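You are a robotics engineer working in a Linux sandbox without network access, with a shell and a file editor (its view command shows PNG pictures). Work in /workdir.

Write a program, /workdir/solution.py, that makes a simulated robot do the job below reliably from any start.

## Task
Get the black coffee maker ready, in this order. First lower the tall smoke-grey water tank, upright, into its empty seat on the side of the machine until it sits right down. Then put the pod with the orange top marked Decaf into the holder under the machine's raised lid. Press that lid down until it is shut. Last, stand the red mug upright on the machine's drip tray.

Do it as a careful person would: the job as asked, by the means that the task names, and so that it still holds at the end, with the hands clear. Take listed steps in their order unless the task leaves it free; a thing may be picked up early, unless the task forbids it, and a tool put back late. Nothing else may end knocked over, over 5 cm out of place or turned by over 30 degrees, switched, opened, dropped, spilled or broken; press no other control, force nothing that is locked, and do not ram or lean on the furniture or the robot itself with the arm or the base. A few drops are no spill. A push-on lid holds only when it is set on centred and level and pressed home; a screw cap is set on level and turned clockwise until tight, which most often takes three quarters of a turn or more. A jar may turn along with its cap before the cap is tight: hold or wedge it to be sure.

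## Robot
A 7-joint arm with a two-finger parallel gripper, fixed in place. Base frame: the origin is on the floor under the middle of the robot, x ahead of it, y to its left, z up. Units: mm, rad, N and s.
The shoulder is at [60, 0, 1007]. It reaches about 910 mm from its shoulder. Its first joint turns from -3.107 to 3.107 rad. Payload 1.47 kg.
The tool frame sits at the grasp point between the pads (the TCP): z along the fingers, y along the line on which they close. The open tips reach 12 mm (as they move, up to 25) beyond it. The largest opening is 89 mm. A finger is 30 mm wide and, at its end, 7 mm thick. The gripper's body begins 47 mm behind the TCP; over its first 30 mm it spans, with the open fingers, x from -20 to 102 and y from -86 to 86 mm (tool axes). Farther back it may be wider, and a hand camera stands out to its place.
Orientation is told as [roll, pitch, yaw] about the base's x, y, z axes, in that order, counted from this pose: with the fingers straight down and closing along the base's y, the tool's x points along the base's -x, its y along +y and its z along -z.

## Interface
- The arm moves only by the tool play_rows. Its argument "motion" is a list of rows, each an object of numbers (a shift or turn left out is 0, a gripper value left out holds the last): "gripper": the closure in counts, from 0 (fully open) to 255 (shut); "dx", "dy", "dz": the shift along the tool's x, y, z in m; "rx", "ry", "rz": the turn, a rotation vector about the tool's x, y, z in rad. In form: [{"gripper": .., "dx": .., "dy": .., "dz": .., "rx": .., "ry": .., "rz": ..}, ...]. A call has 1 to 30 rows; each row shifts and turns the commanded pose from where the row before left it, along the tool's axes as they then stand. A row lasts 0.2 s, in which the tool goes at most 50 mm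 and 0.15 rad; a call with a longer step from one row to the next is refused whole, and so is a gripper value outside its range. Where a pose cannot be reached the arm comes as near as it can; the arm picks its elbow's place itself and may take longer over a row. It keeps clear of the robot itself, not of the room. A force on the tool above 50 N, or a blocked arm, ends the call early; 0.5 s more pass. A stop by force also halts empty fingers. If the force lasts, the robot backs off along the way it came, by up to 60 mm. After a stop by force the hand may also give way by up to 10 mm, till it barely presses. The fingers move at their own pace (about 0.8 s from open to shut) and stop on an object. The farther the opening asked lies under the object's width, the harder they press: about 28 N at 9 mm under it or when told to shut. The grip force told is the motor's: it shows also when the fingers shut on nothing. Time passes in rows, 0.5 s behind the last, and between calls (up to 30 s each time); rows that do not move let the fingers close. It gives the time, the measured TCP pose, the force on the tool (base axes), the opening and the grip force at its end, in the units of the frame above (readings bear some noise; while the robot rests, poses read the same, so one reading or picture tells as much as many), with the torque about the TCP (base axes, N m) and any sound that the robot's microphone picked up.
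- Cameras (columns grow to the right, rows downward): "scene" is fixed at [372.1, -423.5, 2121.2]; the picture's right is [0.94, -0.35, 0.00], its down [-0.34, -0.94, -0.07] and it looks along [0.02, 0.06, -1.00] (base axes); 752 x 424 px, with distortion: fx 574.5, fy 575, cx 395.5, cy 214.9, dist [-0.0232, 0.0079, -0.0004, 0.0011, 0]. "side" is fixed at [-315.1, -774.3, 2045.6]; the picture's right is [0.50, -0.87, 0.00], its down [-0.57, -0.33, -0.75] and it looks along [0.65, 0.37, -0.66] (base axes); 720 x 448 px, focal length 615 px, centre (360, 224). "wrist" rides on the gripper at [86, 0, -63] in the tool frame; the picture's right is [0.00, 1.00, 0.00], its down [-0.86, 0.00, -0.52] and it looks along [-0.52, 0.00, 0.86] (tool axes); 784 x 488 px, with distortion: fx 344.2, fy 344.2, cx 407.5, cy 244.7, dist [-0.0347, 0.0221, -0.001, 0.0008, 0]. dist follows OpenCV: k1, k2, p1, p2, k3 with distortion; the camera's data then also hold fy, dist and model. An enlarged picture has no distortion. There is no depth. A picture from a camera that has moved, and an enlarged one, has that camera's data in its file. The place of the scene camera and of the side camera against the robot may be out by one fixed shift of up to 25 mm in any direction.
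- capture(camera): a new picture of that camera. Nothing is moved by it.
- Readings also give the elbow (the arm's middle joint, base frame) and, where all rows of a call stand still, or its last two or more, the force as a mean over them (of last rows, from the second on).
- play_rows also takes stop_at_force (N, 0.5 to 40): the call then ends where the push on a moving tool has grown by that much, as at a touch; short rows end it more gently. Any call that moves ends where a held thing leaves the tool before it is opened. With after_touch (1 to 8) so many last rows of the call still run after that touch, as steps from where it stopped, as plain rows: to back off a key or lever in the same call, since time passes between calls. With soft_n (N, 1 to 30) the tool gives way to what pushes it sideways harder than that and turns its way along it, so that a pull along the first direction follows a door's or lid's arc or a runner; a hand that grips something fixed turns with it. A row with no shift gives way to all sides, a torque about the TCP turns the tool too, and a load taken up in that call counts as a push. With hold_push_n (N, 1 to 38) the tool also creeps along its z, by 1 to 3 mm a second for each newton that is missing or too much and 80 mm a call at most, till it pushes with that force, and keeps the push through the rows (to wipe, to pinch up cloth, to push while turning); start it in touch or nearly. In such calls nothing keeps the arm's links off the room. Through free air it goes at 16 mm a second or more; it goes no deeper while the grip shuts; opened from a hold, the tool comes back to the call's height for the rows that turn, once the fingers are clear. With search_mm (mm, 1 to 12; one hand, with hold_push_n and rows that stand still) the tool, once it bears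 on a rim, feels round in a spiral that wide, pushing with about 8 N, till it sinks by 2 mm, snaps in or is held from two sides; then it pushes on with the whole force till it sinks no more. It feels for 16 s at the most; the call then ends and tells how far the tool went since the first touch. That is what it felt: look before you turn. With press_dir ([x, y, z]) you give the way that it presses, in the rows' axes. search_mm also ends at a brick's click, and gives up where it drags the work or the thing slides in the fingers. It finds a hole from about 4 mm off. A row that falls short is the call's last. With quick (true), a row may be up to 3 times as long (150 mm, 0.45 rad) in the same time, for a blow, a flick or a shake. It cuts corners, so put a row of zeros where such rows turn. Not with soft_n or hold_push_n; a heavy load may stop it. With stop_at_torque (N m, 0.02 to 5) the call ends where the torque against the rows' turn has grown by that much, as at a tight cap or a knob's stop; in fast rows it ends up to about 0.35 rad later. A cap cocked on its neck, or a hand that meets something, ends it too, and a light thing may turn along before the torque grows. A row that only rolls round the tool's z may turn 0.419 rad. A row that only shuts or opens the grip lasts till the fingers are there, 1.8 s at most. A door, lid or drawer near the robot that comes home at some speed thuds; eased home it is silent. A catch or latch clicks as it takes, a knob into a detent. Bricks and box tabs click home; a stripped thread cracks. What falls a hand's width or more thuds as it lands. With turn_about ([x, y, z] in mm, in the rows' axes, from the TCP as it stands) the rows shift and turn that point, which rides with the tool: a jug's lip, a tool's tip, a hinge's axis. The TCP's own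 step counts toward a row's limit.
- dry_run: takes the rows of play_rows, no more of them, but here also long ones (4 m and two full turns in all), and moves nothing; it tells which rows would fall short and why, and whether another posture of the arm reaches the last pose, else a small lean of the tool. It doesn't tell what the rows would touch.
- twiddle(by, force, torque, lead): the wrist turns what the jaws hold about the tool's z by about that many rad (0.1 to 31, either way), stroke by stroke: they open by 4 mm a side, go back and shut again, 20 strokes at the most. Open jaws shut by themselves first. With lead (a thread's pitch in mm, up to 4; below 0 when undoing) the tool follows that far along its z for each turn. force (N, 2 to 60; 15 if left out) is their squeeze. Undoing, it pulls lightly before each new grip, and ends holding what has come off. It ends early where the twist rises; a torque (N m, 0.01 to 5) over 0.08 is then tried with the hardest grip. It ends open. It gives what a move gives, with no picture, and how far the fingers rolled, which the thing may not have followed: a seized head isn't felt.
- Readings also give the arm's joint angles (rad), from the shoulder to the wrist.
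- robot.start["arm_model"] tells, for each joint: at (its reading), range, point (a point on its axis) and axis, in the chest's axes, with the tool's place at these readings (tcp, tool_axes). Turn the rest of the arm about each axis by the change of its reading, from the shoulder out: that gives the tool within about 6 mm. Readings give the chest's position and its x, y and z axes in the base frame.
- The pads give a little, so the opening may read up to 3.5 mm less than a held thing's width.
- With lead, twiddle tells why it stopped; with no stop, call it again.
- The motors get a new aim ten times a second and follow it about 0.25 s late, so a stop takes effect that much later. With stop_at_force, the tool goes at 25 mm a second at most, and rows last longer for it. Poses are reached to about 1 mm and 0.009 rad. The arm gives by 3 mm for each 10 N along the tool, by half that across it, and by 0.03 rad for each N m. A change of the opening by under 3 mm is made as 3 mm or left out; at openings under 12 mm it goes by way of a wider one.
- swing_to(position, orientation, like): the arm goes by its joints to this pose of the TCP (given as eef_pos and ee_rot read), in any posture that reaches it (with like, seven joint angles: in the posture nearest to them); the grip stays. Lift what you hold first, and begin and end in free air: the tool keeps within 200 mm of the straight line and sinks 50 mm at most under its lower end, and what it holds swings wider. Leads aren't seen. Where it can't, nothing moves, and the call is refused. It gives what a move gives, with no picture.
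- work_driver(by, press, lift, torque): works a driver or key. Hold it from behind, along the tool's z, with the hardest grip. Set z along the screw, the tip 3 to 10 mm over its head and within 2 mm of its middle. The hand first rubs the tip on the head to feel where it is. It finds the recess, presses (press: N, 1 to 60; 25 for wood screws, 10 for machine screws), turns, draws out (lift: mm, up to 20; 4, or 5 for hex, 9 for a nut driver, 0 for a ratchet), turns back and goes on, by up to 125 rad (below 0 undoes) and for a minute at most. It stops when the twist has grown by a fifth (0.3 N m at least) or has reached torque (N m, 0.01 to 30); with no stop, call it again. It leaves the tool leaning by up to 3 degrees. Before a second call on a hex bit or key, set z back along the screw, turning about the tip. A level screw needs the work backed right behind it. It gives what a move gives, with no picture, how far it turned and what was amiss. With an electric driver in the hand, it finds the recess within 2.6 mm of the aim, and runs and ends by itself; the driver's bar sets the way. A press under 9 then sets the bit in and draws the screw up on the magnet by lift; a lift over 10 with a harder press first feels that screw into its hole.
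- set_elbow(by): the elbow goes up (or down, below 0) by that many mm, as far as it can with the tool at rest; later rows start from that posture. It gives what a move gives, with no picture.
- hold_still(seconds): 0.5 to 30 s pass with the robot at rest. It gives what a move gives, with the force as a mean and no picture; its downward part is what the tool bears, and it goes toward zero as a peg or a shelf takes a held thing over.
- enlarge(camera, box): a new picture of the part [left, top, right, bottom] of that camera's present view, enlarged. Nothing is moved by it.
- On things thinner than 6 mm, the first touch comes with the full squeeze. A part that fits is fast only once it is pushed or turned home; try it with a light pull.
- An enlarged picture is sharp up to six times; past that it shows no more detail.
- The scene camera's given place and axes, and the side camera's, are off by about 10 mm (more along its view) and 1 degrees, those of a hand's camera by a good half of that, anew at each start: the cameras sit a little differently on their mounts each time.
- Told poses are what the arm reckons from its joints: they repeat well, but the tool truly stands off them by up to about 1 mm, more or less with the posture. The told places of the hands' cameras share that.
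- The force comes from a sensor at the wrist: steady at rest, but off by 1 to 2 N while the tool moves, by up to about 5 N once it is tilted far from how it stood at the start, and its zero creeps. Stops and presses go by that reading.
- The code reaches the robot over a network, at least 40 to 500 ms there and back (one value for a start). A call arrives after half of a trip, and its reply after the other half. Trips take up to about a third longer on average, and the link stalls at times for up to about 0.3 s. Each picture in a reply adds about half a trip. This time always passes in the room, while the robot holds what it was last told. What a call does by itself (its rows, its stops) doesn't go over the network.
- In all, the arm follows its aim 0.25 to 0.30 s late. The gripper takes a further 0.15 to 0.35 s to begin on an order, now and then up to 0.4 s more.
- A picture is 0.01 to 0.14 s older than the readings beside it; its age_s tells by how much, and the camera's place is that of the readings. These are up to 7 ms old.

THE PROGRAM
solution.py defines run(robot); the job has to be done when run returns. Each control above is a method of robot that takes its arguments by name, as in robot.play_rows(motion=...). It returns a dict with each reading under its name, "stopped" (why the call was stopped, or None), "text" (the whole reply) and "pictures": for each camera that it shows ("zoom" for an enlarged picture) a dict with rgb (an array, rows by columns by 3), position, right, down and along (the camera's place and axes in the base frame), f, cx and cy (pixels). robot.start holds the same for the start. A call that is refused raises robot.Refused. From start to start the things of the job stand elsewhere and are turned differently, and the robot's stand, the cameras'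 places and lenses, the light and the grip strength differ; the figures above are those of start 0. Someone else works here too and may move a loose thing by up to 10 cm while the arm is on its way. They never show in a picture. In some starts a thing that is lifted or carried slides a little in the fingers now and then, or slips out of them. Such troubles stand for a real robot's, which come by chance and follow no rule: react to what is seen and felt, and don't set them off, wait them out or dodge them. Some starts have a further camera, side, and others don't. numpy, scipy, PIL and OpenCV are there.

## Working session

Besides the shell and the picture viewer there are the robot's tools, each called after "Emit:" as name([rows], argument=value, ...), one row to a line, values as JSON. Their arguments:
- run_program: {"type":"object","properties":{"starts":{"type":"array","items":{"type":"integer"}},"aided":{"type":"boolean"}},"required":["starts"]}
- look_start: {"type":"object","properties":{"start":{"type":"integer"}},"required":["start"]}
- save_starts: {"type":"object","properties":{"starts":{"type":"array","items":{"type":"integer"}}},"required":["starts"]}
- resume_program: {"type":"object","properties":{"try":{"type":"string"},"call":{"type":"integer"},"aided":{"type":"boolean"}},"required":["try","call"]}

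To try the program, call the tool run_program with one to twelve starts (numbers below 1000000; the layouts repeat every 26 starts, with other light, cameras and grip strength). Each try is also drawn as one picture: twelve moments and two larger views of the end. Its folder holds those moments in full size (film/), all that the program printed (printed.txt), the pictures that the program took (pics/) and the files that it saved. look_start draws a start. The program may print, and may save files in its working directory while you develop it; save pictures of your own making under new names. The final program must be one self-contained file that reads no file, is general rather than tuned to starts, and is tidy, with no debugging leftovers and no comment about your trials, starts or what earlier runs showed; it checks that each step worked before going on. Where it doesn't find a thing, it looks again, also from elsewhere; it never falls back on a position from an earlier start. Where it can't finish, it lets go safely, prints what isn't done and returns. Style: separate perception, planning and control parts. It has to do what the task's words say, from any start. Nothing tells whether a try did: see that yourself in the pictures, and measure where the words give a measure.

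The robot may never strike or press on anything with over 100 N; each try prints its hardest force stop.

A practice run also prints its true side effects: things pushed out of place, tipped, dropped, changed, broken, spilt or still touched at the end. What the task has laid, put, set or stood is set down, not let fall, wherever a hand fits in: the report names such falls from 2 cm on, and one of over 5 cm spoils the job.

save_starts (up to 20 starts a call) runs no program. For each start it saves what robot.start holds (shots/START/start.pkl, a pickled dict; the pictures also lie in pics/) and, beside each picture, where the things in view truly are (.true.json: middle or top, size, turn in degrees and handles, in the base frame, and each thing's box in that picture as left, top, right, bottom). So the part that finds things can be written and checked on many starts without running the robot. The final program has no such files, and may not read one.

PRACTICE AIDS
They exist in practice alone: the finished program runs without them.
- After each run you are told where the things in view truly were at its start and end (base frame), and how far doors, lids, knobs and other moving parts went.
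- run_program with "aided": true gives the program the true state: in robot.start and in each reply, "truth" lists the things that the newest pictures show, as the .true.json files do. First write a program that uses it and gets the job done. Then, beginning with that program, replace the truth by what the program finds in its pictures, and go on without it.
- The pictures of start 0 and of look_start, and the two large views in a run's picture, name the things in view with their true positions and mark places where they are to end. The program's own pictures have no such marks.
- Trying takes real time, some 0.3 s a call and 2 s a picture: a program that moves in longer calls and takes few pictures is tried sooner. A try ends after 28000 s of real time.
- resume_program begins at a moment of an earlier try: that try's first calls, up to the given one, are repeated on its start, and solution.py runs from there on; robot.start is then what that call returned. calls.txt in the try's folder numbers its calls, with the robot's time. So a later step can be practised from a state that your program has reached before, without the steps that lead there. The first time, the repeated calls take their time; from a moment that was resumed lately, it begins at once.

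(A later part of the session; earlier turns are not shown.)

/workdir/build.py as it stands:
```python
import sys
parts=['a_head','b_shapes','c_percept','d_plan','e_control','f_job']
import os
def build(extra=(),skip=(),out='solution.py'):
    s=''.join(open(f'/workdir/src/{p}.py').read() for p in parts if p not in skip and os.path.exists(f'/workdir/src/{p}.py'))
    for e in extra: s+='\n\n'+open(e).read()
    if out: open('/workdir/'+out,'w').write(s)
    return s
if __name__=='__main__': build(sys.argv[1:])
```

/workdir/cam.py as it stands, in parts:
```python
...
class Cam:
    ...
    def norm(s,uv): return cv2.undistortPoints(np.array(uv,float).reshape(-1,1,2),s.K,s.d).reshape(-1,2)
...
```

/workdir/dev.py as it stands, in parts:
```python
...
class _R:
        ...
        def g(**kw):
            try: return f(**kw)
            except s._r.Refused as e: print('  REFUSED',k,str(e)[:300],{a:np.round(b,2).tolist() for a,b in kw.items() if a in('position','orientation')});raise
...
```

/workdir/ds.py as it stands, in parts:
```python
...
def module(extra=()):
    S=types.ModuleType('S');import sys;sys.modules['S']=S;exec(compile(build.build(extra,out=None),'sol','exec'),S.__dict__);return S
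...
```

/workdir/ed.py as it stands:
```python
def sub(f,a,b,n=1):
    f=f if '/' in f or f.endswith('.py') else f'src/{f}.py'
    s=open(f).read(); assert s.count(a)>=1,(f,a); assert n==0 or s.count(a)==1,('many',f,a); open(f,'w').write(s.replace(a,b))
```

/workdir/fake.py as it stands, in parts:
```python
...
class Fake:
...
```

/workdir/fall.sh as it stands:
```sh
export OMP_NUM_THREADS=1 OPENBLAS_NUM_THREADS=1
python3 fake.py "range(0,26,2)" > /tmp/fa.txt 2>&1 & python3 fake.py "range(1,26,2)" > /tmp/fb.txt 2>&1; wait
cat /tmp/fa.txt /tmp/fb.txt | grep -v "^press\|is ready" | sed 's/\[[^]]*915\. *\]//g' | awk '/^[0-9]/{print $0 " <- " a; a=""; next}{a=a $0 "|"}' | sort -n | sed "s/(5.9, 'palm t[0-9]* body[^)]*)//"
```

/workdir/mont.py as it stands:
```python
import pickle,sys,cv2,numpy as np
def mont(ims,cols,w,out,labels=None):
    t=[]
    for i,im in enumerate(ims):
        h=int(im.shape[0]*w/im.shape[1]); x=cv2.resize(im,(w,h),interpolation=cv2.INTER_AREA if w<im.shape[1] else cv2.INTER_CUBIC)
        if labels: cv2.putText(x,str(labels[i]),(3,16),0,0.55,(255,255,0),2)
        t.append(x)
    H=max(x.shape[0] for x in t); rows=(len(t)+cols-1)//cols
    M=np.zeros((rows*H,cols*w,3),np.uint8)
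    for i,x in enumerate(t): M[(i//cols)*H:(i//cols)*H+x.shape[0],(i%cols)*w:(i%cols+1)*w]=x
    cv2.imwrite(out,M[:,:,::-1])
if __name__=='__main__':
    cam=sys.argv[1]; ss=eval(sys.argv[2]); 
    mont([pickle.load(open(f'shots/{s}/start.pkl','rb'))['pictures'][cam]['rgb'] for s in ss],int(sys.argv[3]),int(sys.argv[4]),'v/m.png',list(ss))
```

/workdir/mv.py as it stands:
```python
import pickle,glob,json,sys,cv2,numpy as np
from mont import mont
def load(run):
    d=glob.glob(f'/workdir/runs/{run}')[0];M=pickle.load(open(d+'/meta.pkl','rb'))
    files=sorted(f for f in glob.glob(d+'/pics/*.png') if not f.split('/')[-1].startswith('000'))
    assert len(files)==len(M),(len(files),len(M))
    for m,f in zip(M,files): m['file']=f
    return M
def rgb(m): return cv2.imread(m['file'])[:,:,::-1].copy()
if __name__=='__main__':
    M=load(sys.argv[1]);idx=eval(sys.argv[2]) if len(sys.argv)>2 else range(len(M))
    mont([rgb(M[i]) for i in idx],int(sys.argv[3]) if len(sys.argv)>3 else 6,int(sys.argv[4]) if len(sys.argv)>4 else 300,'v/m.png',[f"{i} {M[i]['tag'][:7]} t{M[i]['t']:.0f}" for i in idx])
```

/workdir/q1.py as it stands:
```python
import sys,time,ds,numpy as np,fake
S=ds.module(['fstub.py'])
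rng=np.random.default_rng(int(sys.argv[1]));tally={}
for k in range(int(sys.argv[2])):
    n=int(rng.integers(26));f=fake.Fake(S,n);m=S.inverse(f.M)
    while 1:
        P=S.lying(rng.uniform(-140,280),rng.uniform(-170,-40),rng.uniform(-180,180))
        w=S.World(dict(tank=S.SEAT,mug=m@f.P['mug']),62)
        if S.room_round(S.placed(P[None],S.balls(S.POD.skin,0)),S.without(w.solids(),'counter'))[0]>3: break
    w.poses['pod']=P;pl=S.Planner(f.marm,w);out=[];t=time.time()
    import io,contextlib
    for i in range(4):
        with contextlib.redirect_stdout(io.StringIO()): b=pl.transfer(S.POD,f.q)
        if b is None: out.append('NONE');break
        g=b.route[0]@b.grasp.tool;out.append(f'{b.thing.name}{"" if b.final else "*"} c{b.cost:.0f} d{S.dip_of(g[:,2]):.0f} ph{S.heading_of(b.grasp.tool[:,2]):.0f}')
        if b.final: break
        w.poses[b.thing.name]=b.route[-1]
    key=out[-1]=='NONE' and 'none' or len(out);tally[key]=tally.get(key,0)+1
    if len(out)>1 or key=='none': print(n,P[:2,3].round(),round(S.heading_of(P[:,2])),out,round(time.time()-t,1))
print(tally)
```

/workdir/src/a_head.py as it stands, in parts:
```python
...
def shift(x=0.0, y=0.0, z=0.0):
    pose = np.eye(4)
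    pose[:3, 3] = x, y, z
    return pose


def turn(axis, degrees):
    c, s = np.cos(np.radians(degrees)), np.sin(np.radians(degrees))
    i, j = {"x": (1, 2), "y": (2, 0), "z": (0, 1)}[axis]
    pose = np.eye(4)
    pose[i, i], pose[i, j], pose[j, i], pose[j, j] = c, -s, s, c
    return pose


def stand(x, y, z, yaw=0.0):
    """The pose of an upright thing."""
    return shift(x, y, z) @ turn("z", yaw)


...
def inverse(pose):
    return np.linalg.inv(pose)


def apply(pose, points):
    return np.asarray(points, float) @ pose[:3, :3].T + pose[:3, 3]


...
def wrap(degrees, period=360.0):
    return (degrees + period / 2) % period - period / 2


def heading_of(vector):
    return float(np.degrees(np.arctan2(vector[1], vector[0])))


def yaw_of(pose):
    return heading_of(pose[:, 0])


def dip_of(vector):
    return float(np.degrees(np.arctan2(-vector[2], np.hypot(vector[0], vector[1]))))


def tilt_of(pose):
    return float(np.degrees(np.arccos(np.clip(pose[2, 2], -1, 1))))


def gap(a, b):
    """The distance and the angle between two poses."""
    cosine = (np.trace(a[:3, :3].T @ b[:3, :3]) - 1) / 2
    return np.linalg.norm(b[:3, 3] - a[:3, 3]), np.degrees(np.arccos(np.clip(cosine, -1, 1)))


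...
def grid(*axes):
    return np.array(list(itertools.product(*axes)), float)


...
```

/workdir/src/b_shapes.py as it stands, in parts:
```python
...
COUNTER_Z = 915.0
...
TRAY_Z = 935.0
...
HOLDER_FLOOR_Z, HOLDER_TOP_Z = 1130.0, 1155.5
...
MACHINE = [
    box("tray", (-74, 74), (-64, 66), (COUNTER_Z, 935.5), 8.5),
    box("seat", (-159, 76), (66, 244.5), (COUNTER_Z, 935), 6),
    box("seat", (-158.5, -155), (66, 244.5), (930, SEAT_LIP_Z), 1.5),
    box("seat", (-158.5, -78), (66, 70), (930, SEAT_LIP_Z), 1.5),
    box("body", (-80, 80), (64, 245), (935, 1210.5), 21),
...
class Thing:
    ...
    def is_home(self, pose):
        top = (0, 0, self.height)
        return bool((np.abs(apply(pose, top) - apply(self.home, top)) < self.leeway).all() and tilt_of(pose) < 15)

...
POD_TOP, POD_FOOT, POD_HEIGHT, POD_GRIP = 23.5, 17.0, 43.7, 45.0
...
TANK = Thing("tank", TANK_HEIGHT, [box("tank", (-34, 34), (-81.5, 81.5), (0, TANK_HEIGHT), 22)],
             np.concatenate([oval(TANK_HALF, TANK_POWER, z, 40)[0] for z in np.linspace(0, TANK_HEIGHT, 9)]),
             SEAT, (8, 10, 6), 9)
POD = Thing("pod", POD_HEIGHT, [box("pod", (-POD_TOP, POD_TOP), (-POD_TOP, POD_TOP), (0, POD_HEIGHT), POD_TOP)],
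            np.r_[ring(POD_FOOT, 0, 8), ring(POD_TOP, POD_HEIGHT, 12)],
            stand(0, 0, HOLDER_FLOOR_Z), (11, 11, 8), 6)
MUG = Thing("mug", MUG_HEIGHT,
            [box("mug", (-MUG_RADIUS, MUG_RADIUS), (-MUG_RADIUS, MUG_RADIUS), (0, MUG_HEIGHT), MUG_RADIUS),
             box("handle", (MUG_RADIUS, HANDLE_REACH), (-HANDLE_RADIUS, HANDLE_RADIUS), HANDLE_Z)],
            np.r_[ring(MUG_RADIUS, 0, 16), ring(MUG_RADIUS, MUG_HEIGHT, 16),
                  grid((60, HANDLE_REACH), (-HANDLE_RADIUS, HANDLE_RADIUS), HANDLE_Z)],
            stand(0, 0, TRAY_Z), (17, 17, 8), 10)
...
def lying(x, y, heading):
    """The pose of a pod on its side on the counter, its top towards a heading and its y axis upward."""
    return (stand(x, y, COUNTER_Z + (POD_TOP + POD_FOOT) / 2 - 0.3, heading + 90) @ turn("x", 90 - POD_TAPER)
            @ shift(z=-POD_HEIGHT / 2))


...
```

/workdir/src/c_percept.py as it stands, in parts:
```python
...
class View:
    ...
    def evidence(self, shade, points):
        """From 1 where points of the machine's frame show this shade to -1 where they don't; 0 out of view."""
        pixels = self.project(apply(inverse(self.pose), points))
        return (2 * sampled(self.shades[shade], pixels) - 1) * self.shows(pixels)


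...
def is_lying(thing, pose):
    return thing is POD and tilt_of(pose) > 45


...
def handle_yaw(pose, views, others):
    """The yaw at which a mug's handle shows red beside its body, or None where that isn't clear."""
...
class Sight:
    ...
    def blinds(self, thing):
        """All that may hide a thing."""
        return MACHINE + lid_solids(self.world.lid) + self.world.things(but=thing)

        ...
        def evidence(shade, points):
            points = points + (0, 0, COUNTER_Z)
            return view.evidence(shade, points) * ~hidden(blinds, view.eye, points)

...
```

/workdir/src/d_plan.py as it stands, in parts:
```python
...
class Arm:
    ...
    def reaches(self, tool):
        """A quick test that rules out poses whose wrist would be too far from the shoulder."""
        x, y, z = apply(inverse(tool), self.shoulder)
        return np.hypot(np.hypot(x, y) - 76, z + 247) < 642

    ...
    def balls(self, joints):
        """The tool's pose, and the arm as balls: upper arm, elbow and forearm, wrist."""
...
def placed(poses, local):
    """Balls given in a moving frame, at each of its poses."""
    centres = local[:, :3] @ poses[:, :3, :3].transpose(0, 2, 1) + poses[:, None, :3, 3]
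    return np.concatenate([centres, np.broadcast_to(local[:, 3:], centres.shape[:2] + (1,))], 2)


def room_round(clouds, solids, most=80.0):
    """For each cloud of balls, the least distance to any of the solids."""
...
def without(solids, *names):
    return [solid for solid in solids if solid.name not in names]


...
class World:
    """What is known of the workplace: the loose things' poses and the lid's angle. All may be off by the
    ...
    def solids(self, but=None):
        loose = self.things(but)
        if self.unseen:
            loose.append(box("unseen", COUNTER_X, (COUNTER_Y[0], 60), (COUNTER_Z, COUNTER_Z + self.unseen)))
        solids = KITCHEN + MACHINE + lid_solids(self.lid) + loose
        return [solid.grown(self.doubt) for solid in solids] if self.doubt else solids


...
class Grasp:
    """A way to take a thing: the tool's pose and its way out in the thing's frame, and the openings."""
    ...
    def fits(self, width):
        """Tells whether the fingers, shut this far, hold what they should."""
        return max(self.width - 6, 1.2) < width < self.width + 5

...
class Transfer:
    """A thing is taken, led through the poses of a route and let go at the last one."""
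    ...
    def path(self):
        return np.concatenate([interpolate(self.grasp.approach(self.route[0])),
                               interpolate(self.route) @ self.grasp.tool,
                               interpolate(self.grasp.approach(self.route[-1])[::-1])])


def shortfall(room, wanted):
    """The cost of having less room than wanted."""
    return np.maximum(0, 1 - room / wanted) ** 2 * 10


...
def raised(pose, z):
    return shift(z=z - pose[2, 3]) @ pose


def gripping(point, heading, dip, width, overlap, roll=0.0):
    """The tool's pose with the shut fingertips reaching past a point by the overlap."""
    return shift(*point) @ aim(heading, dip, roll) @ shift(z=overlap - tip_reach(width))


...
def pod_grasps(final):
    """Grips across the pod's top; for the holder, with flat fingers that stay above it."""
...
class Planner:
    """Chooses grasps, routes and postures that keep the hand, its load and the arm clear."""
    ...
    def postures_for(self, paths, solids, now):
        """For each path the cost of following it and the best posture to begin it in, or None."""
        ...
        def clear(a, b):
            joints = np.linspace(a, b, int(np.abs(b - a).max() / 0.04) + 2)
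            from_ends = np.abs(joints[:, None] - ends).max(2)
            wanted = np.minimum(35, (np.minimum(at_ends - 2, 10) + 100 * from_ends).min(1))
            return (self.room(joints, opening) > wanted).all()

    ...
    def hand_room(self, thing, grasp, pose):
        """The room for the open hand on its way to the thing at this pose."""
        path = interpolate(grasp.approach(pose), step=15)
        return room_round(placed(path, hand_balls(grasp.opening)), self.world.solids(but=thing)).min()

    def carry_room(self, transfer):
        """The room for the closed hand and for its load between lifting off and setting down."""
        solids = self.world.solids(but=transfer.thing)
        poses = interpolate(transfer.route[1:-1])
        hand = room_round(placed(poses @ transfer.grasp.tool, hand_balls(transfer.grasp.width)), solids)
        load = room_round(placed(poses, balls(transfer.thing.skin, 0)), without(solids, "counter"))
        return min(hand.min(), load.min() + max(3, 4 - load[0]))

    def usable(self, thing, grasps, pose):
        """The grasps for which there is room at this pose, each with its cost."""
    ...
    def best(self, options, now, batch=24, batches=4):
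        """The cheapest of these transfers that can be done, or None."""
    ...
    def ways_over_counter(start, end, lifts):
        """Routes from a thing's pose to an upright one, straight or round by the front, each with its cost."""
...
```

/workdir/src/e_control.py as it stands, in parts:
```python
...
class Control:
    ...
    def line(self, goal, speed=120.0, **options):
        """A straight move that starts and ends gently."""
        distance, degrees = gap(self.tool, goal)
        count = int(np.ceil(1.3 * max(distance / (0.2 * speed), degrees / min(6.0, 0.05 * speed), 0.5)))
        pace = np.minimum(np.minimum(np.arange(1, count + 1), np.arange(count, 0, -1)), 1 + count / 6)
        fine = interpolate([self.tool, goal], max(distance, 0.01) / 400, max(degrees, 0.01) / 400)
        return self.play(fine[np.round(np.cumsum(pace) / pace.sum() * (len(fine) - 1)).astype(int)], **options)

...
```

```bash
cd /workdir && python3 mv.py 027_start70 "range(36,44)" 4 480; cat runs/027_start70/printed.txt | head -40
```

```text
  swing off [0.37, -1.03, 0.18, 2.38, 0.76, 0.78, -0.66] [1.8, -0.74, -0.31, 1.88, 2.34, -0.97, -2.56] None
  t44.2 pic5 update mug None
base error [-0.2 -0.6] 0.27 t 44.2
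tank:wall c17 h-6 d40 [ -92.7 -126.2  915. ]
The arm found no way to where it was to go; looking again.
tank:wall c17 h-6 d40 [ -92.5 -126.8  915. ]
pod:top c9 h60 d18 [ 283.  -139.3  915. ]
  t183.1 pic29 slid pod [-1.   0.1 -1. ] 3.2 at [  -0.9 -105.3  939. ]
  t250.8 pic37 update mug None
  t254.5 pic38 update mug None
  t262.2 pic39 update mug None
  t267.6 pic40 update mug None
  t273.4 pic41 update mug None
  t279.1 pic42 update mug None
mug:body c6 h68 d8 [197.9 -16.5 915. ]
The coffee maker is ready.
```

View /workdir/v/m.png

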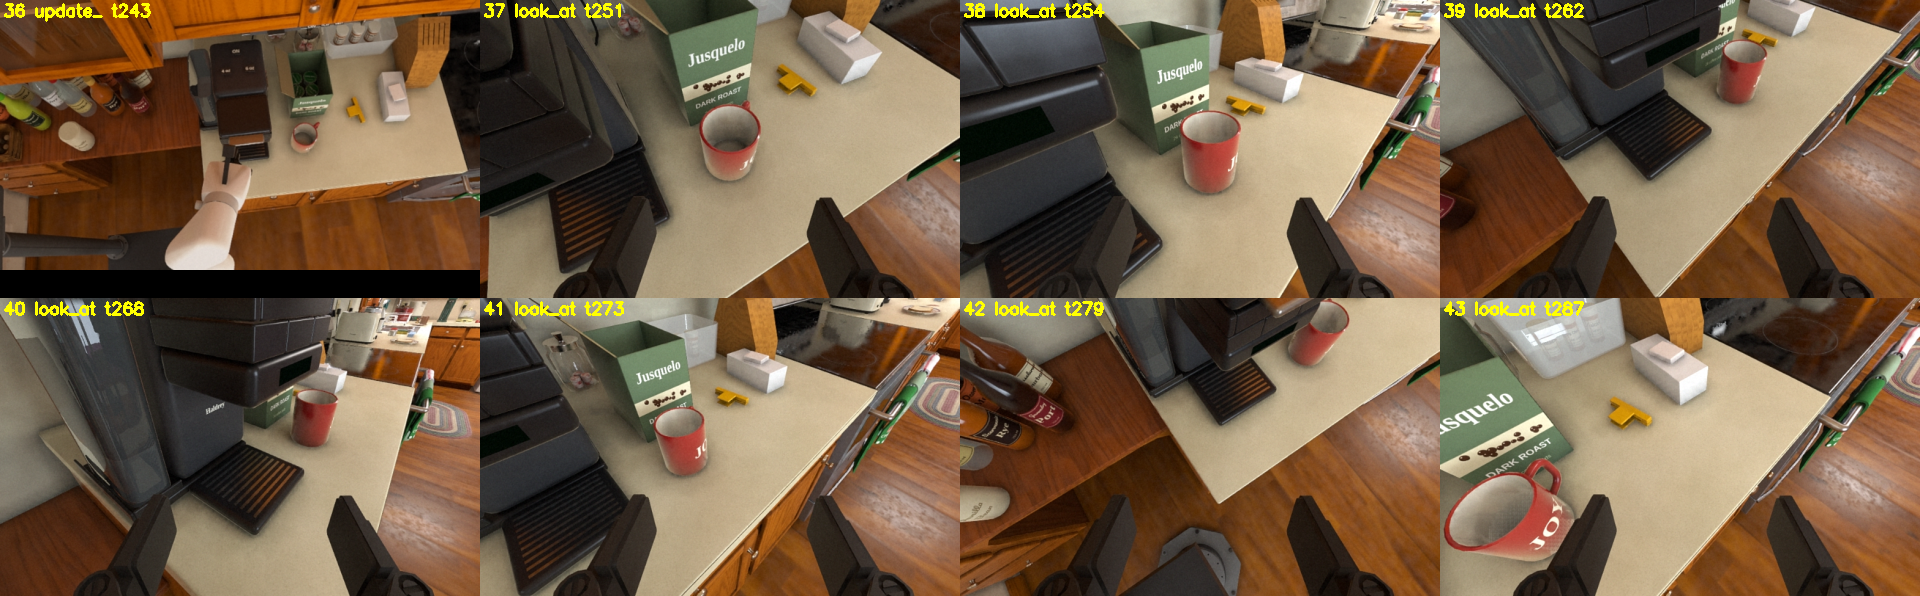

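```bash
cd /workdir && cat > /tmp/e1.py <<'E'
from ed import sub
sub('b_shapes','''def beneath(pose):
    """Where an upright thing comes to stand if it falls straight down."""
    levels = [z for z in (HOLDER_TOP_Z, TRAY_Z) if z < pose[2, 3] + 3
              and any(solid.distance(np.r_[pose[:2, 3], z - 2]) < 0 for solid in MACHINE)]
    return stand(*pose[:2, 3], max(levels, default=COUNTER_Z), yaw_of(pose))
''','''def is_lying(thing, pose):
    return thing is POD and tilt_of(pose) > 45


def resting(thing, pose):
    """The pose at rest on the counter, right under this one, that is most like it."""
    if is_lying(thing, pose):
        return lying(*apply(pose, (0, 0, POD_HEIGHT / 2))[:2], heading_of(pose[:, 2]))
    return stand(*pose[:2, 3], COUNTER_Z, yaw_of(pose))


def on_counter(thing, pose):
    distance, degrees = gap(pose, resting(thing, pose))
    return distance < 8 and degrees < (30 if is_lying(thing, pose) else 10)


def beneath(thing, pose):
    """Where a thing comes to rest if it falls straight down."""
    levels = [z for z in (HOLDER_TOP_Z, TRAY_Z) if z < pose[2, 3] + 3
              and any(solid.distance(np.r_[pose[:2, 3], z - 2]) < 0 for solid in MACHINE)]
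    return shift(z=max(levels, default=COUNTER_Z) - COUNTER_Z) @ resting(thing, pose)
''')
sub('c_percept','''def is_lying(thing, pose):
    return thing is POD and tilt_of(pose) > 45


''','')
sub('c_percept','''def on_counter(pose):
    return abs(pose[2, 3] - COUNTER_Z) < 8 and tilt_of(pose) < 10


''','')
sub('c_percept','''        yaw = 4 * (thing is TANK)
        if is_lying(thing, guess):
            middle = apply(guess, (0, 0, POD_HEIGHT / 2))
            guess, degrees, mm = lying(*middle[:2], heading_of(guess[:, 2])), (0, 9, 0), (6, 0, 5)
        elif on_counter(guess):
            guess, degrees, mm = stand(*guess[:2, 3], COUNTER_Z, yaw_of(guess)), (0, 0, yaw), (7, 7, 0)
        else:
            degrees, mm = (1.5, 1.5, yaw), (4, 4, 3)
''','''        yaw = 4 * (thing is TANK)
        degrees, mm = (1.5, 1.5, yaw), (4, 4, 3)
        if on_counter(thing, guess):
            guess = resting(thing, guess)
            degrees, mm = ((0, 9, 0), (6, 0, 5)) if is_lying(thing, guess) else ((0, 0, yaw), (7, 7, 0))
''')
sub('c_percept','''        self.dbg = share, count
''','')
sub('c_percept','''        self.dbg2 = fits
''','')
sub('c_percept','''            if pose is not None and pose[2, 3] < COUNTER_Z + 19 and not thing.is_home(pose) and (known is None or gap(known, pose)[0] > 25):
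''','''            if pose is not None and on_counter(thing, pose) and (known is None or gap(known, pose)[0] > 25):
''')
sub('c_percept','''def handle_yaw(pose, views, others):
    """The yaw at which a mug's handle shows red beside its body, or None where that isn't clear."""''','''def handle_yaw(pose, views, others, before):
    """The yaw at which a mug's handle shows red beside its body or else may be hidden, and whether that is sure:
    because it shows, or because it is hidden where it was before."""''')
sub('c_percept','''    blur = np.exp(-0.5 * (wrap(yaws - yaws[:, None]) / 3) ** 2)
    scores = evidence.sum(1) / (np.abs(evidence).sum(1) + 5) @ blur / blur.sum(0)
    return yaws[scores.argmax()] if scores.max() > 0.15 else None
''','''    blurs = [np.exp(-0.5 * (wrap(yaws - yaws[:, None]) / width) ** 2) for width in (3, 20)]
    sharp, wide = (evidence.sum(1) / (np.abs(evidence).sum(1) + 5) @ blur / blur.sum(0) for blur in blurs)
    if sharp.max() > 0.15:
        return yaws[sharp.argmax()], True
    if before is not None and sharp[np.abs(wrap(yaws - yaw_of(before))).argmin()] > -0.2:
        return yaw_of(before), True
    return yaws[wide.argmax()], False
''')
sub('c_percept','''        """Puts a pose into the world. False if the views don't show the mug's handle, whose yaw then stays."""
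        seen = True
        if thing is MUG:
            yaw = handle_yaw(pose, views, self.blinds(MUG))
            seen = yaw is not None
            pose = pose @ turn("z", (yaw if seen else yaw_of(self.world.poses.get(MUG.name, pose))) - yaw_of(pose))
        self.world.poses[thing.name] = pose
        return seen
''','''        """Puts a pose into the world. False if the views leave it open where the mug's handle is."""
        sure = True
        if thing is MUG:
            yaw, sure = handle_yaw(pose, views, self.blinds(MUG), self.world.poses.get(MUG.name))
            pose = pose @ turn("z", yaw - yaw_of(pose))
        self.world.poses[thing.name] = pose
        return sure
''')
sub('d_plan','''                    68, width, abs(dip - (15 if final else 45)) / 20)
''','''                    68, width, abs(dip - (15 if final else 45)) / 20)
    for dip in () if final else (-8, -28, -48):
        tool = gripping((0, 0, POD_HEIGHT - 6), -90, dip, width, 11)
        yield Grasp("side", tool, [-back * tool[:3, 2] for back in (35, 80, 130)], 68, width, -dip / 30)
''')
sub('d_plan','''    """Grips across the pod's top; for the holder, with flat fingers that stay above it."""''','''    """Grips across the pod's top: for the holder with flat fingers that stay above it, and from the foot's side
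    only to turn a lying pod round."""''')
sub('d_plan','''        below = stand(*pose[:2, 3], COUNTER_Z + 3, yaw_of(pose))
''','''        below = shift(z=3) @ resting(thing, pose)
''')
sub('f_job','''        self.world.poses.pop(plan.thing.name, None)
        if plan.grasp.fits(hand.width):
            upright = stand(*pose[:3, 3], yaw_of(pose))
            hand.line(raised(upright, max(pose[2, 3], COUNTER_Z + 8)) @ plan.grasp.tool, 40, stop_at_force=4)
            hand.line(raised(upright, COUNTER_Z - 8) @ plan.grasp.tool, 25, stop_at_force=4)
            pose = self.world.poses[plan.thing.name] = hand.tool @ inverse(plan.grasp.tool)
''','''        self.world.poses[plan.thing.name] = beneath(plan.thing, pose)
        if plan.grasp.fits(hand.width):
            rest = resting(plan.thing, pose)
            hand.line(raised(rest, max(pose[2, 3], rest[2, 3] + 8)) @ plan.grasp.tool, 40, stop_at_force=4)
            hand.line(shift(z=-8) @ rest @ plan.grasp.tool, 25, stop_at_force=4)
            pose = self.world.poses[plan.thing.name] = hand.tool @ inverse(plan.grasp.tool)
''')
sub('f_job','''((65, 45) if on_counter(pose) else (30,))''','''((65, 45) if on_counter(thing, pose) else (30,))''')
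sub('f_job','''            world.unseen = 0 if thing.name in world.poses else thing.height
''','''            world.unseen = thing.height
''')
E
PYTHONPATH=$PYTHONPATH:/workdir python3 /tmp/e1.py; grep -n "def aside_options" -A32 src/d_plan.py | head -5
```

```text
608:    def aside_options(self, thing):
609-        """To a free spot at the counter's front: turned so that it is handy to take, or at least nearer."""
610-        grasps, spots, lifts = {
611-            "tank": (tank_grasps, grid((-116,), (-85,), (0, 180)), (17, 55, 110)),
612-            "pod": (pod_grasps, grid((-100, 20, 90, 160, 230), (-140,), range(0, 360, 30)), (12, 115)),
```

```bash
cd /workdir && cat > /tmp/e2.py <<'E'
from ed import sub
s=open('src/d_plan.py').read()
i=s.index('    def aside_options(self, thing):')
s=s[:i]+'''    def spare_spots(self, thing):
        """Free poses at the counter's front in which a thing is handier to take, or nearer, each with its cost."""
        pose = self.world.poses[thing.name]
        others = without(self.world.solids(but=thing), "counter")
        spots = {"tank": grid((-116,), (-85,), (0, 180)),
                 "pod": grid((-100, 20, 90, 160, 230), (-140,), range(0, 360, 30)),
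                 "mug": grid((0, 90, 170, 240), (-135,), range(0, 360, 15))}[thing.name]
        for x, y, yaw in spots:
            goal = stand(x, y, COUNTER_Z, yaw)
            room = room_round(placed(goal[None], balls(thing.skin, 0)), others)[0]
            if room < (5 if thing is TANK else 25):
                continue
            was, then = (np.linalg.norm(place[:3, 3] - self.arm.shoulder) for place in (pose, goal))
            bearing = heading_of(goal[:3, 3] - self.arm.shoulder)
            cost = shortfall(room, 60) / 5 + max(0, then - 650) / 60
            if thing is not MUG or not 45 <= abs(wrap(yaw - np.clip(bearing + 15, 50, 90))) <= 160:
                yield goal, cost
            elif then < was - 70:
                yield goal, cost + 3
            if is_lying(thing, pose) and abs(wrap(yaw - bearing)) > 70:
                yield lying(x, y, yaw), cost + 3

    def aside_options(self, thing):
        """Over the counter to a spare spot."""
        grasps, lifts = {"tank": (tank_grasps, (17, 55, 110)), "pod": (pod_grasps, (12, 115)),
                         "mug": (mug_grasps, (6,))}[thing.name]
        goals = list(self.spare_spots(thing))
        for flip in (0, 180) if thing is TANK else (0,):
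            start = self.world.poses[thing.name] @ turn("z", flip)
            for (grasp, cost), (goal, extra) in itertools.product(self.usable(thing, grasps(False), start), goals):
                tool = goal @ grasp.tool
                across = abs(wrap(heading_of(tool[:, 0] + tool[:, 2]) - 65))
                distance, degrees = gap(start, goal)
                if (across < 75 or is_lying(thing, goal)) and max(distance, degrees) > 20 and self.arm.reaches(tool):
                    extra += cost + across / 60 + degrees / 90 + distance / 300
                    for route, detour in self.ways_over_counter(start, goal, lifts):
                        yield Transfer(thing, grasp, route + [goal], extra + detour, final=False)


'''
open('src/d_plan.py','w').write(s)
E
PYTHONPATH=$PYTHONPATH:/workdir python3 /tmp/e2.py
export OMP_NUM_THREADS=1; (python3 q1.py 1 25 > /tmp/a.txt & python3 q1.py 2 25 > /tmp/b.txt; wait); cat /tmp/a.txt /tmp/b.txt
```

```text
12 [ 280. -158.] 162 ['mug* c4 d8 ph0', 'mug* c5 d14 ph15', 'mug* c4 d14 ph30', 'mug* c3 d14 ph30'] 9.1
13 [   1. -134.] 118 ['pod* c12 d54 ph-90', 'pod* c9 d74 ph-90', 'pod c8 d18 ph-90'] 4.6
6 [  91. -188.] 91 ['pod* c6 d74 ph-90', 'pod c8 d18 ph-105'] 3.0
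10 [  91. -148.] 104 ['pod* c12 d54 ph-90', 'pod* c9 d74 ph-90', 'pod c8 d18 ph-90'] 4.9
7 [ -54. -158.] 90 ['pod* c13 d54 ph-90', 'pod* c10 d74 ph-90', 'pod c9 d18 ph-90'] 4.6
7 [ -88. -110.] 100 ['mug* c4 d14 ph-30', 'mug* c4 d14 ph0', 'mug* c3 d8 ph0', 'mug* c3 d14 ph15'] 10.2
15 [  39. -179.] 51 ['pod* c7 d74 ph-90', 'pod c8 d18 ph-90'] 3.5
20 [ 121. -154.] 122 ['mug* c6 d30 ph180', 'NONE'] 11.5
22 [  74. -125.] 91 ['pod* c15 d54 ph-90', 'pod* c9 d74 ph-90', 'pod c8 d18 ph-90'] 4.3
1 [ 209. -102.] 103 ['pod* c7 d74 ph-90', 'pod c8 d18 ph-90'] 2.9
22 [142. -95.] 121 ['mug* c4 d14 ph15', 'mug* c4 d8 ph0', 'mug* c4 d8 ph0', 'mug* c4 d14 ph0'] 15.9
25 [ 243. -148.] -6 ['mug* c6 d45 ph135', 'pod* c21 d54 ph-90', 'pod c12 d86 ph-90'] 3.8
24 [233. -63.] -92 ['pod* c8 d53 ph-90', 'pod c9 d18 ph-45'] 3.0
21 [ 193. -161.] 119 ['NONE'] 9.1
8 [ 191. -133.] -45 ['pod* c19 d74 ph-90', 'pod c9 d18 ph-90'] 2.2
{4: 3, 3: 5, 2: 5, 1: 10, 'none': 2}
21 [120. -55.] -112 ['pod* c10 d53 ph-90', 'pod c8 d18 ph-30'] 4.7
6 [-129. -152.] 57 ['pod* c8 d74 ph-90', 'pod c8 d18 ph-90'] 3.3
7 [ -87. -133.] 61 ['pod* c15 d54 ph-90', 'pod* c10 d74 ph-90', 'pod c9 d18 ph-90'] 4.2
8 [199. -74.] -34 ['mug* c12 d45 ph180', 'mug* c4 d45 ph-150', 'mug* c4 d45 ph-150', 'mug* c4 d45 ph-150'] 16.5
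15 [ 89. -50.] -22 ['mug* c14 d45 ph-105', 'mug* c5 d45 ph-165', 'mug* c4 d20 ph180', 'mug* c4 d30 ph180'] 14.4
13 [ 172. -124.] 143 ['mug* c5 d45 ph45', 'mug* c5 d14 ph30', 'mug* c5 d14 ph30', 'mug* c5 d8 ph30'] 11.1
20 [189. -97.] -109 ['pod* c8 d68 ph-90', 'pod c9 d18 ph-30'] 2.9
2 [  34. -121.] 43 ['mug* c11 d12 ph-135', 'mug* c5 d45 ph-165', 'mug* c5 d30 ph180', 'mug* c4 d30 ph180'] 5.8
16 [ 140. -109.] 167 ['mug* c5 d30 ph180', 'NONE'] 13.9
0 [ -49. -118.] 97 ['pod* c18 d34 ph-90', 'pod* c11 d74 ph-90', 'pod c9 d18 ph-90'] 4.3
17 [ -73. -129.] 61 ['pod* c15 d54 ph-90', 'pod c13 d86 ph-90'] 2.4
1 [245. -78.] 106 ['pod* c14 d74 ph-90', 'pod c8 d18 ph-90'] 2.9
6 [-142.  -63.] 21 ['pod* c21 d34 ph-90', 'pod c13 d75 ph-105'] 2.8
{2: 6, 3: 2, 1: 12, 4: 4, 'none': 1}
```

```bash
cd /workdir && cat > q2.py <<'E'
import sys,time,ds,numpy as np,fake
S=ds.module(['fstub.py'])
for n,x,y,h in [(12,280,-158,162),(7,-88,-110,100),(20,121,-154,122),(22,142,-95,121),(21,193,-161,119),(8,199,-74,-34),(15,89,-50,-22),(13,172,-124,143),(2,34,-121,43),(16,140,-109,167)]:
    f=fake.Fake(S,n);m=S.inverse(f.M);P=S.lying(x,y,h);P[:2,3]=x,y
    w=S.World(dict(tank=S.SEAT,mug=m@f.P['mug'],pod=P),62);pl=S.Planner(f.marm,w)
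    G=list(S.pod_grasps(False));G=[g for g in G if abs(S.heading_of(g.tool[:,2])+90)<1]
    print(n,x,y,h,'sh',f.marm.shoulder.round(),'mug',w.poses['mug'][:2,3].round(),[(round(S.dip_of(g.tool[:,2])),int(f.marm.reaches(P@g.tool)),round(pl.hand_room(S.POD,g,P))) for g in G],'usable',[(round(S.dip_of(g.tool[:,2])),round(c,1)) for g,c in pl.usable(S.POD,G,P)])
E
python3 q2.py
```

```text
12 280 -158 162 sh [-588. -323. 1007.] mug [170. -99.] [(18, 0, -12), (30, 0, -15), (45, 0, -31), (65, 1, -39), (85, 1, -62), (-8, 0, 11), (-28, 0, 7), (-48, 0, 5)] usable []
7 -88 -110 100 sh [-370. -465. 1007.] mug [ 276. -151.] [(18, 1, -26), (30, 1, -31), (45, 1, -37), (65, 1, -38), (85, 0, -57), (-8, 1, 0), (-28, 1, -2), (-48, 1, -2)] usable []
20 121 -154 122 sh [-430. -505. 1007.] mug [ 365. -112.] [(18, 1, -25), (30, 1, -23), (45, 1, -47), (65, 1, -68), (85, 0, -75), (-8, 1, 6), (-28, 1, 7), (-48, 1, 5)] usable [(-8, np.float64(3.8)), (-28, np.float64(3.7)), (-48, np.float64(6.1))]
22 142 -95 121 sh [-438. -373. 1007.] mug [267. -82.] [(18, 1, -30), (30, 1, -42), (45, 1, -86), (65, 1, -84), (85, 1, -79), (-8, 1, 3), (-28, 1, 5), (-48, 1, -8)] usable [(-8, np.float64(6.8)), (-28, np.float64(6.0))]
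21 193 -161 119 sh [-320. -615. 1007.] mug [ 294. -134.] [(18, 0, 0), (30, 0, -1), (45, 0, -41), (65, 0, -40), (85, 0, -62), (-8, 1, -14), (-28, 1, -16), (-48, 1, -20)] usable []
8 199 -74 -34 sh [-380. -455. 1007.] mug [ 305. -110.] [(18, 0, -18), (30, 0, -18), (45, 0, -37), (65, 0, -37), (85, 0, -52), (-8, 1, 11), (-28, 1, -14), (-48, 1, -19)] usable [(-8, np.float64(3.5))]
15 89 -50 -22 sh [-470. -365. 1007.] mug [214.  10.] [(18, 0, 0), (30, 0, -11), (45, 0, -18), (65, 0, -17), (85, 0, -62), (-8, 1, -19), (-28, 1, -22), (-48, 1, -26)] usable []
13 172 -124 143 sh [-320. -515. 1007.] mug [264. -49.] [(18, 1, -25), (30, 1, -23), (45, 1, -18), (65, 1, -28), (85, 1, -62), (-8, 1, 11), (-28, 1, -4), (-48, 1, -6)] usable [(-8, np.float64(1.1))]
2 34 -121 43 sh [-537. -358. 1007.] mug [240.  14.] [(18, 0, -26), (30, 0, -19), (45, 0, -23), (65, 0, -36), (85, 0, -62), (-8, 1, 0), (-28, 1, -1), (-48, 1, -2)] usable []
16 140 -109 167 sh [-370. -465. 1007.] mug [301. -96.] [(18, 1, -21), (30, 1, -26), (45, 1, -18), (65, 1, -15), (85, 1, -62), (-8, 1, 11), (-28, 0, 7), (-48, 0, -8)] usable [(-8, np.float64(1.1))]
```

```bash
cd /workdir && cat > /tmp/e3.py <<'E'
from ed import sub
sub('d_plan','''    for dip in () if final else (-8, -28, -48):
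        tool = gripping((0, 0, POD_HEIGHT - 6), -90, dip, width, 11)
        yield Grasp("side", tool, [-back * tool[:3, 2] for back in (35, 80, 130)], 68, width, -dip / 30)
''','''    for dip, roll in () if final else [(-8, 0), (-28, 0), (-48, 0), (-8, 180), (15, 180), (40, 180)]:
        tool = gripping((0, 0, POD_HEIGHT - 6), -90, dip, width, 11, roll)
        yield Grasp("side", tool, [-back * tool[:3, 2] for back in (35, 80, 130)], 68, width, abs(dip + 8) / 30)
''')
sub('d_plan','''for the holder with flat fingers that stay above it, and from the foot's side
    only to turn a lying pod round."""''','''for the holder with flat fingers that stay above it; from the side only to
    shift a pod that lies."""''')
E
PYTHONPATH=$PYTHONPATH:/workdir python3 /tmp/e3.py
export OMP_NUM_THREADS=1; (python3 q1.py 1 25 > /tmp/a.txt & python3 q1.py 2 25 > /tmp/b.txt; wait); cat /tmp/a.txt /tmp/b.txt | grep "mug\|NONE\|{"
```

```text
12 [ 280. -158.] 162 ['mug* c4 d8 ph0', 'mug* c5 d14 ph15', 'mug* c4 d14 ph30', 'mug* c3 d14 ph30'] 9.1
7 [ -88. -110.] 100 ['mug* c4 d14 ph-30', 'mug* c4 d14 ph0', 'mug* c3 d8 ph0', 'mug* c3 d14 ph15'] 9.8
20 [ 121. -154.] 122 ['mug* c6 d30 ph180', 'NONE'] 12.0
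22 [142. -95.] 121 ['mug* c4 d14 ph15', 'mug* c4 d14 ph0', 'mug* c4 d8 ph0', 'mug* c4 d14 ph0'] 16.1
25 [ 243. -148.] -6 ['mug* c6 d45 ph135', 'pod* c21 d54 ph-90', 'pod c12 d86 ph-90'] 3.9
21 [ 193. -161.] 119 ['NONE'] 8.9
{4: 3, 3: 2, 2: 8, 1: 10, 'none': 2}
8 [199. -74.] -34 ['mug* c12 d45 ph180', 'mug* c4 d45 ph-150', 'mug* c4 d45 ph-150', 'mug* c4 d45 ph-150'] 17.1
15 [ 89. -50.] -22 ['mug* c14 d45 ph-105', 'mug* c5 d45 ph-165', 'mug* c4 d20 ph180', 'mug* c4 d30 ph180'] 14.6
2 [  34. -121.] 43 ['mug* c11 d12 ph-135', 'mug* c5 d45 ph-165', 'mug* c5 d30 ph180', 'mug* c4 d30 ph180'] 6.1
16 [ 140. -109.] 167 ['mug* c5 d30 ph180', 'NONE'] 14.6
{2: 8, 1: 12, 4: 3, 'none': 1, 3: 1}
```

```bash
cd /workdir && cat > q3.py <<'E'
import sys,time,ds,numpy as np,fake
from collections import Counter
S=ds.module(['fstub.py'])
for n,x,y,h in [(20,121,-154,122),(22,142,-95,121),(16,140,-109,167),(13,99,-88,119)]:
    f=fake.Fake(S,n);m=S.inverse(f.M);P=S.lying(x,y,h);P[:2,3]=x,y
    w=S.World(dict(tank=S.SEAT,mug=m@f.P['mug'],pod=P),62);pl=S.Planner(f.marm,w)
    O=list(pl.aside_options(S.POD));C=Counter();ok=[]
    for o in sorted(O,key=lambda o:o.cost):
        k=(round(S.dip_of(o.grasp.tool[:,2])),int(o.grasp.tool[2,0]>0 ),S.is_lying(S.POD,o.route[-1]))
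        if pl.hand_room(o.thing,o.grasp,o.route[-1])<3: C[k,'hand']+=1
        elif pl.carry_room(o)<3: C[k,'carry']+=1
        else: C[k,'ok']+=1;ok.append(o)
    print(n,len(O),dict(C))
    good=[]
    for i in range(0,len(ok),24):
        r=pl.postures_for([o.path() for o in ok[i:i+24]],w.solids(but=S.POD),f.q)
        good+=[(i+j,ok[i+j].route[-1][:2,3].round().tolist(),round(S.heading_of(ok[i+j].route[-1][:,2])),round(c)) for j,(c,q) in enumerate(r) if q is not None]
    print('  ',len(ok),good[:8])
E
python3 q3.py
```

```text
20 1380 {((-8, 0, False), 'hand'): 170, ((-8, 0, False), 'ok'): 46, ((-8, 0, False), 'carry'): 14, ((-28, 1, False), 'hand'): 230, ((-8, 1, False), 'hand'): 160, ((-8, 1, False), 'ok'): 22, ((-8, 0, True), 'hand'): 100, ((-8, 0, True), 'ok'): 81, ((-8, 1, False), 'carry'): 48, ((-8, 0, True), 'carry'): 19, ((-28, 1, True), 'ok'): 73, ((-8, 1, True), 'ok'): 44, ((-8, 1, True), 'carry'): 66, ((-48, 1, False), 'hand'): 40, ((-48, 1, True), 'ok'): 75, ((-8, 1, True), 'hand'): 90, ((-28, 1, True), 'hand'): 60, ((-28, 1, True), 'carry'): 7, ((-48, 1, True), 'hand'): 30, ((-48, 1, True), 'carry'): 5}
   341 []
22 1270 {((-8, 0, False), 'hand'): 140, ((-8, 0, False), 'ok'): 29, ((-8, 0, False), 'carry'): 21, ((-8, 0, True), 'hand'): 130, ((-8, 0, True), 'ok'): 75, ((-8, 0, True), 'carry'): 45, ((-28, 1, False), 'hand'): 190, ((-8, 1, False), 'hand'): 130, ((-8, 1, False), 'ok'): 11, ((-8, 1, False), 'carry'): 49, ((-28, 1, True), 'ok'): 55, ((-28, 1, True), 'carry'): 45, ((-8, 1, True), 'hand'): 120, ((-8, 1, True), 'ok'): 43, ((-8, 1, True), 'carry'): 87, ((-28, 1, True), 'hand'): 100}
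   213 []
16 960 {((-8, 0, False), 'hand'): 150, ((-8, 1, False), 'hand'): 140, ((-8, 0, False), 'ok'): 31, ((-8, 1, False), 'ok'): 45, ((-8, 0, False), 'carry'): 19, ((-8, 1, False), 'carry'): 15, ((-8, 0, True), 'ok'): 117, ((-8, 0, True), 'hand'): 140, ((-8, 1, True), 'ok'): 144, ((-8, 0, True), 'carry'): 23, ((-8, 1, True), 'carry'): 36, ((-8, 1, True), 'hand'): 100}
   337 []
13 290 {((-48, 1, False), 'hand'): 90, ((-48, 1, True), 'carry'): 65, ((-48, 1, True), 'hand'): 80, ((-48, 1, True), 'ok'): 55}
   55 [(0, [101.0, -159.0], 120, 1), (1, [31.0, -159.0], 120, 1), (2, [171.0, -159.0], 120, 1), (3, [101.0, -159.0], 120, 1), (4, [31.0, -159.0], 120, 1), (5, [171.0, -159.0], 120, 2), (6, [101.0, -159.0], 120, 1), (8, [39.0, -151.0], 150, 2)]
```

```bash
cd /workdir && python3 -c "
from ed import sub
sub('d_plan','for back in (35, 80, 130)]','for back in (35, 60)]')"
export OMP_NUM_THREADS=1; (python3 q1.py 1 25 > /tmp/a.txt & python3 q1.py 2 25 > /tmp/b.txt; wait); cat /tmp/a.txt /tmp/b.txt | grep "mug\|NONE\|{"
```

```text
12 [ 280. -158.] 162 ['mug* c4 d8 ph0', 'mug* c5 d14 ph15', 'mug* c4 d14 ph30', 'mug* c3 d14 ph30'] 9.0
7 [ -88. -110.] 100 ['mug* c4 d14 ph-30', 'mug* c4 d14 ph0', 'mug* c3 d8 ph0', 'mug* c3 d14 ph15'] 10.4
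25 [ 243. -148.] -6 ['mug* c6 d45 ph135', 'pod* c21 d54 ph-90', 'pod c12 d86 ph-90'] 4.0
21 [ 193. -161.] 119 ['NONE'] 9.3
{4: 2, 3: 2, 2: 10, 1: 10, 'none': 1}
15 [ 89. -50.] -22 ['mug* c14 d45 ph-105', 'mug* c5 d45 ph-165', 'mug* c4 d20 ph180', 'mug* c4 d30 ph180'] 15.5
2 [  34. -121.] 43 ['mug* c11 d12 ph-135', 'mug* c5 d45 ph-165', 'mug* c5 d30 ph180', 'mug* c4 d30 ph180'] 6.4
{2: 10, 1: 12, 4: 2, 3: 1}
```

```bash
cd /workdir && python3 - <<'E'
from ed import sub
sub('d_plan','''        if not (direct or aside) and thing is not MUG and MUG.name in self.world.poses:
            return self.best(self.aside_options(MUG), now)
''','''        poses = self.world.poses
        if not (direct or aside) and thing is not MUG and "mug" in poses and gap(poses["mug"], poses[thing.name])[0] < 200:
            return self.best(self.aside_options(MUG), now)
''')
E
python3 build.py dev.py && bash fall.sh
```

```text
0 (5.1, 'palm t66 body lid62 w22 [-150.  147. 1181.]') 88 164 swings 9 <- tank:wall c8 h90 d40|pod:top c11 h81 d18|mug:handle c5 h45 d30|
1 (5.1, 'palm t41 body lid62 w22 [-150.  147. 1181.]') 74 137 swings 1 <- tank:wall c8 h90 d40|pod:top c9 h89 d18|mug:body c6 h75 d8|
2 (5.1, 'palm t37 body lid62 w22 [-150.  147. 1181.]') 93 156 swings 2 <- tank:wall c9 h90 d40|pod:top c8 h82 d18|mug:*brim c8 h60 d12|mug:handle c4 h45 d30|
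3 (5.1, 'palm t37 body lid62 w22 [-150.  147. 1181.]') 72 131 swings 0 <- tank:wall c9 h90 d40|pod:top c8 h66 d18|mug:body c6 h79 d8|
4 (5.1, 'palm t44 body lid62 w22 [-150.  147. 1181.]') 94 166 swings 3 <- tank:wall c8 h90 d40|pod:top c8 h79 d18|mug:*bar c15 h3 d25|mug:handle c4 h45 d30|
5 (5.1, 'palm t128 mug lid0 w89 [ 167. -140.  971.]') 90 163 swings 0 <- tank:wall c8 h90 d40|pod:top c8 h79 d18|mug:*body c4 h44 d14|mug:body c5 h75 d8|
6 (5.1, 'palm t54 body lid62 w22 [-151.  147. 1181.]') 80 151 swings 4 <- tank:wall c14 h1 d40|pod:top c9 h48 d18|mug:body c5 h67 d8|
7 (5.1, 'palm t55 body lid62 w22 [-150.  147. 1181.]') 84 156 swings 5 <- tank:wall c8 h90 d40|pod:top c8 h88 d18|mug:body c5 h79 d8|
8 (5.1, 'palm t53 body lid62 w22 [-150.  147. 1181.]') 80 146 swings 2 <- tank:wall c8 h90 d40|pod:top c9 h87 d18|mug:handle c5 h62 d30|
9 (5.1, 'palm t43 body lid62 w22 [-151.  147. 1181.]') 85 150 swings 9 <- tank:wall c14 h90 d40|pod:top c9 h109 d18|mug:handle c5 h80 d30|
10 (5.1, 'palm t46 body lid62 w22 [-150.  147. 1181.]') 76 140 swings 2 <- tank:wall c8 h90 d40|pod:top c8 h83 d18|mug:body c6 h46 d8|
11 (5.1, 'palm t55 body lid62 w22 [-150.  147. 1181.]') 100 177 swings 5 <- tank:wall c8 h90 d40|pod:top c8 h90 d18|mug:*brim c6 h78 d45|mug:handle c5 h60 d30|
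12 (5.1, 'palm t41 body lid62 w22 [-150.  147. 1181.]') 73 131 swings 0 <- tank:wall c8 h90 d40|pod:top c9 h80 d18|mug:body c9 h80 d8|
13 (5.1, 'palm t44 body lid62 w22 [-150.  147. 1181.]') 74 140 swings 0 <- tank:wall c8 h90 d40|pod:top c9 h82 d18|mug:body c6 h67 d8|
14 (5.1, 'palm t41 body lid62 w22 [-150.  147. 1181.]') 77 147 swings 2 <- tank:wall c8 h90 d40|pod:top c9 h95 d18|mug:body c6 h105 d8|
15 (5.1, 'palm t44 body lid62 w22 [-150.  147. 1181.]') 101 179 swings 5 <- tank:wall c8 h90 d40|pod:top c9 h64 d18|mug:*brim c8 h70 d45|mug:handle c6 h45 d30|
16 (5.1, 'palm t55 body lid62 w22 [-150.  147. 1181.]') 84 155 swings 5 <- tank:wall c8 h90 d40|pod:top c8 h88 d18|mug:handle c5 h85 d20|
17 (5.1, 'palm t62 body lid62 w22 [-151.  147. 1181.]') 115 203 swings 6 <- tank:wall c11 h-8 d40|pod:*top c5 h41 d65|pod:top c8 h90 d18|mug:*brim c5 h29 d45|mug:handle c5 h45 d30|
18 (5.1, 'palm t73 body lid62 w22 [-151.  147. 1181.]') 96 179 swings 16 <- tank:wall c20 h-6 d40|pod:top c9 h76 d18|mug:body c5 h67 d8|
19 (5.1, 'palm t44 body lid62 w22 [-150.  147. 1181.]') 90 163 swings 0 <- tank:wall c8 h90 d40|pod:top c8 h70 d18|mug:*brim c9 h29 d12|mug:handle c4 h45 d30|
20 (5.1, 'palm t48 body lid62 w22 [-150.  147. 1181.]') 81 145 swings 2 <- tank:wall c8 h90 d40|pod:top c8 h89 d18|mug:handle c5 h58 d30|
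21 (5.1, 'palm t41 body lid62 w22 [-150.  147. 1181.]') 73 139 swings 0 <- tank:wall c8 h90 d40|pod:top c9 h83 d18|mug:body c7 h100 d8|
22 (5.1, 'palm t43 body lid62 w22 [-150.  147. 1181.]') 74 137 swings 0 <- tank:wall c7 h90 d40|pod:top c8 h77 d18|mug:body c6 h69 d8|
23 (5.1, 'palm t37 body lid62 w22 [-150.  147. 1181.]') 107 184 swings 2 <- tank:wall c9 h90 d40|pod:top c13 h39 d12|mug:*brim c11 h43 d12|mug:*brim c6 h90 d45|mug:handle c4 h60 d30|
24 (5.1, 'palm t51 body lid62 w22 [-150.  147. 1181.]') 84 155 swings 5 <- tank:wall c8 h90 d40|pod:top c9 h83 d15|mug:body c6 h60 d8|
25 (5.1, 'palm t51 body lid62 w22 [-150.  147. 1181.]') 101 172 swings 8 <- tank:wall c8 h90 d40|pod:top c9 h91 d18|mug:*brim c5 h66 d45|mug:handle c5 h75 d30|
```

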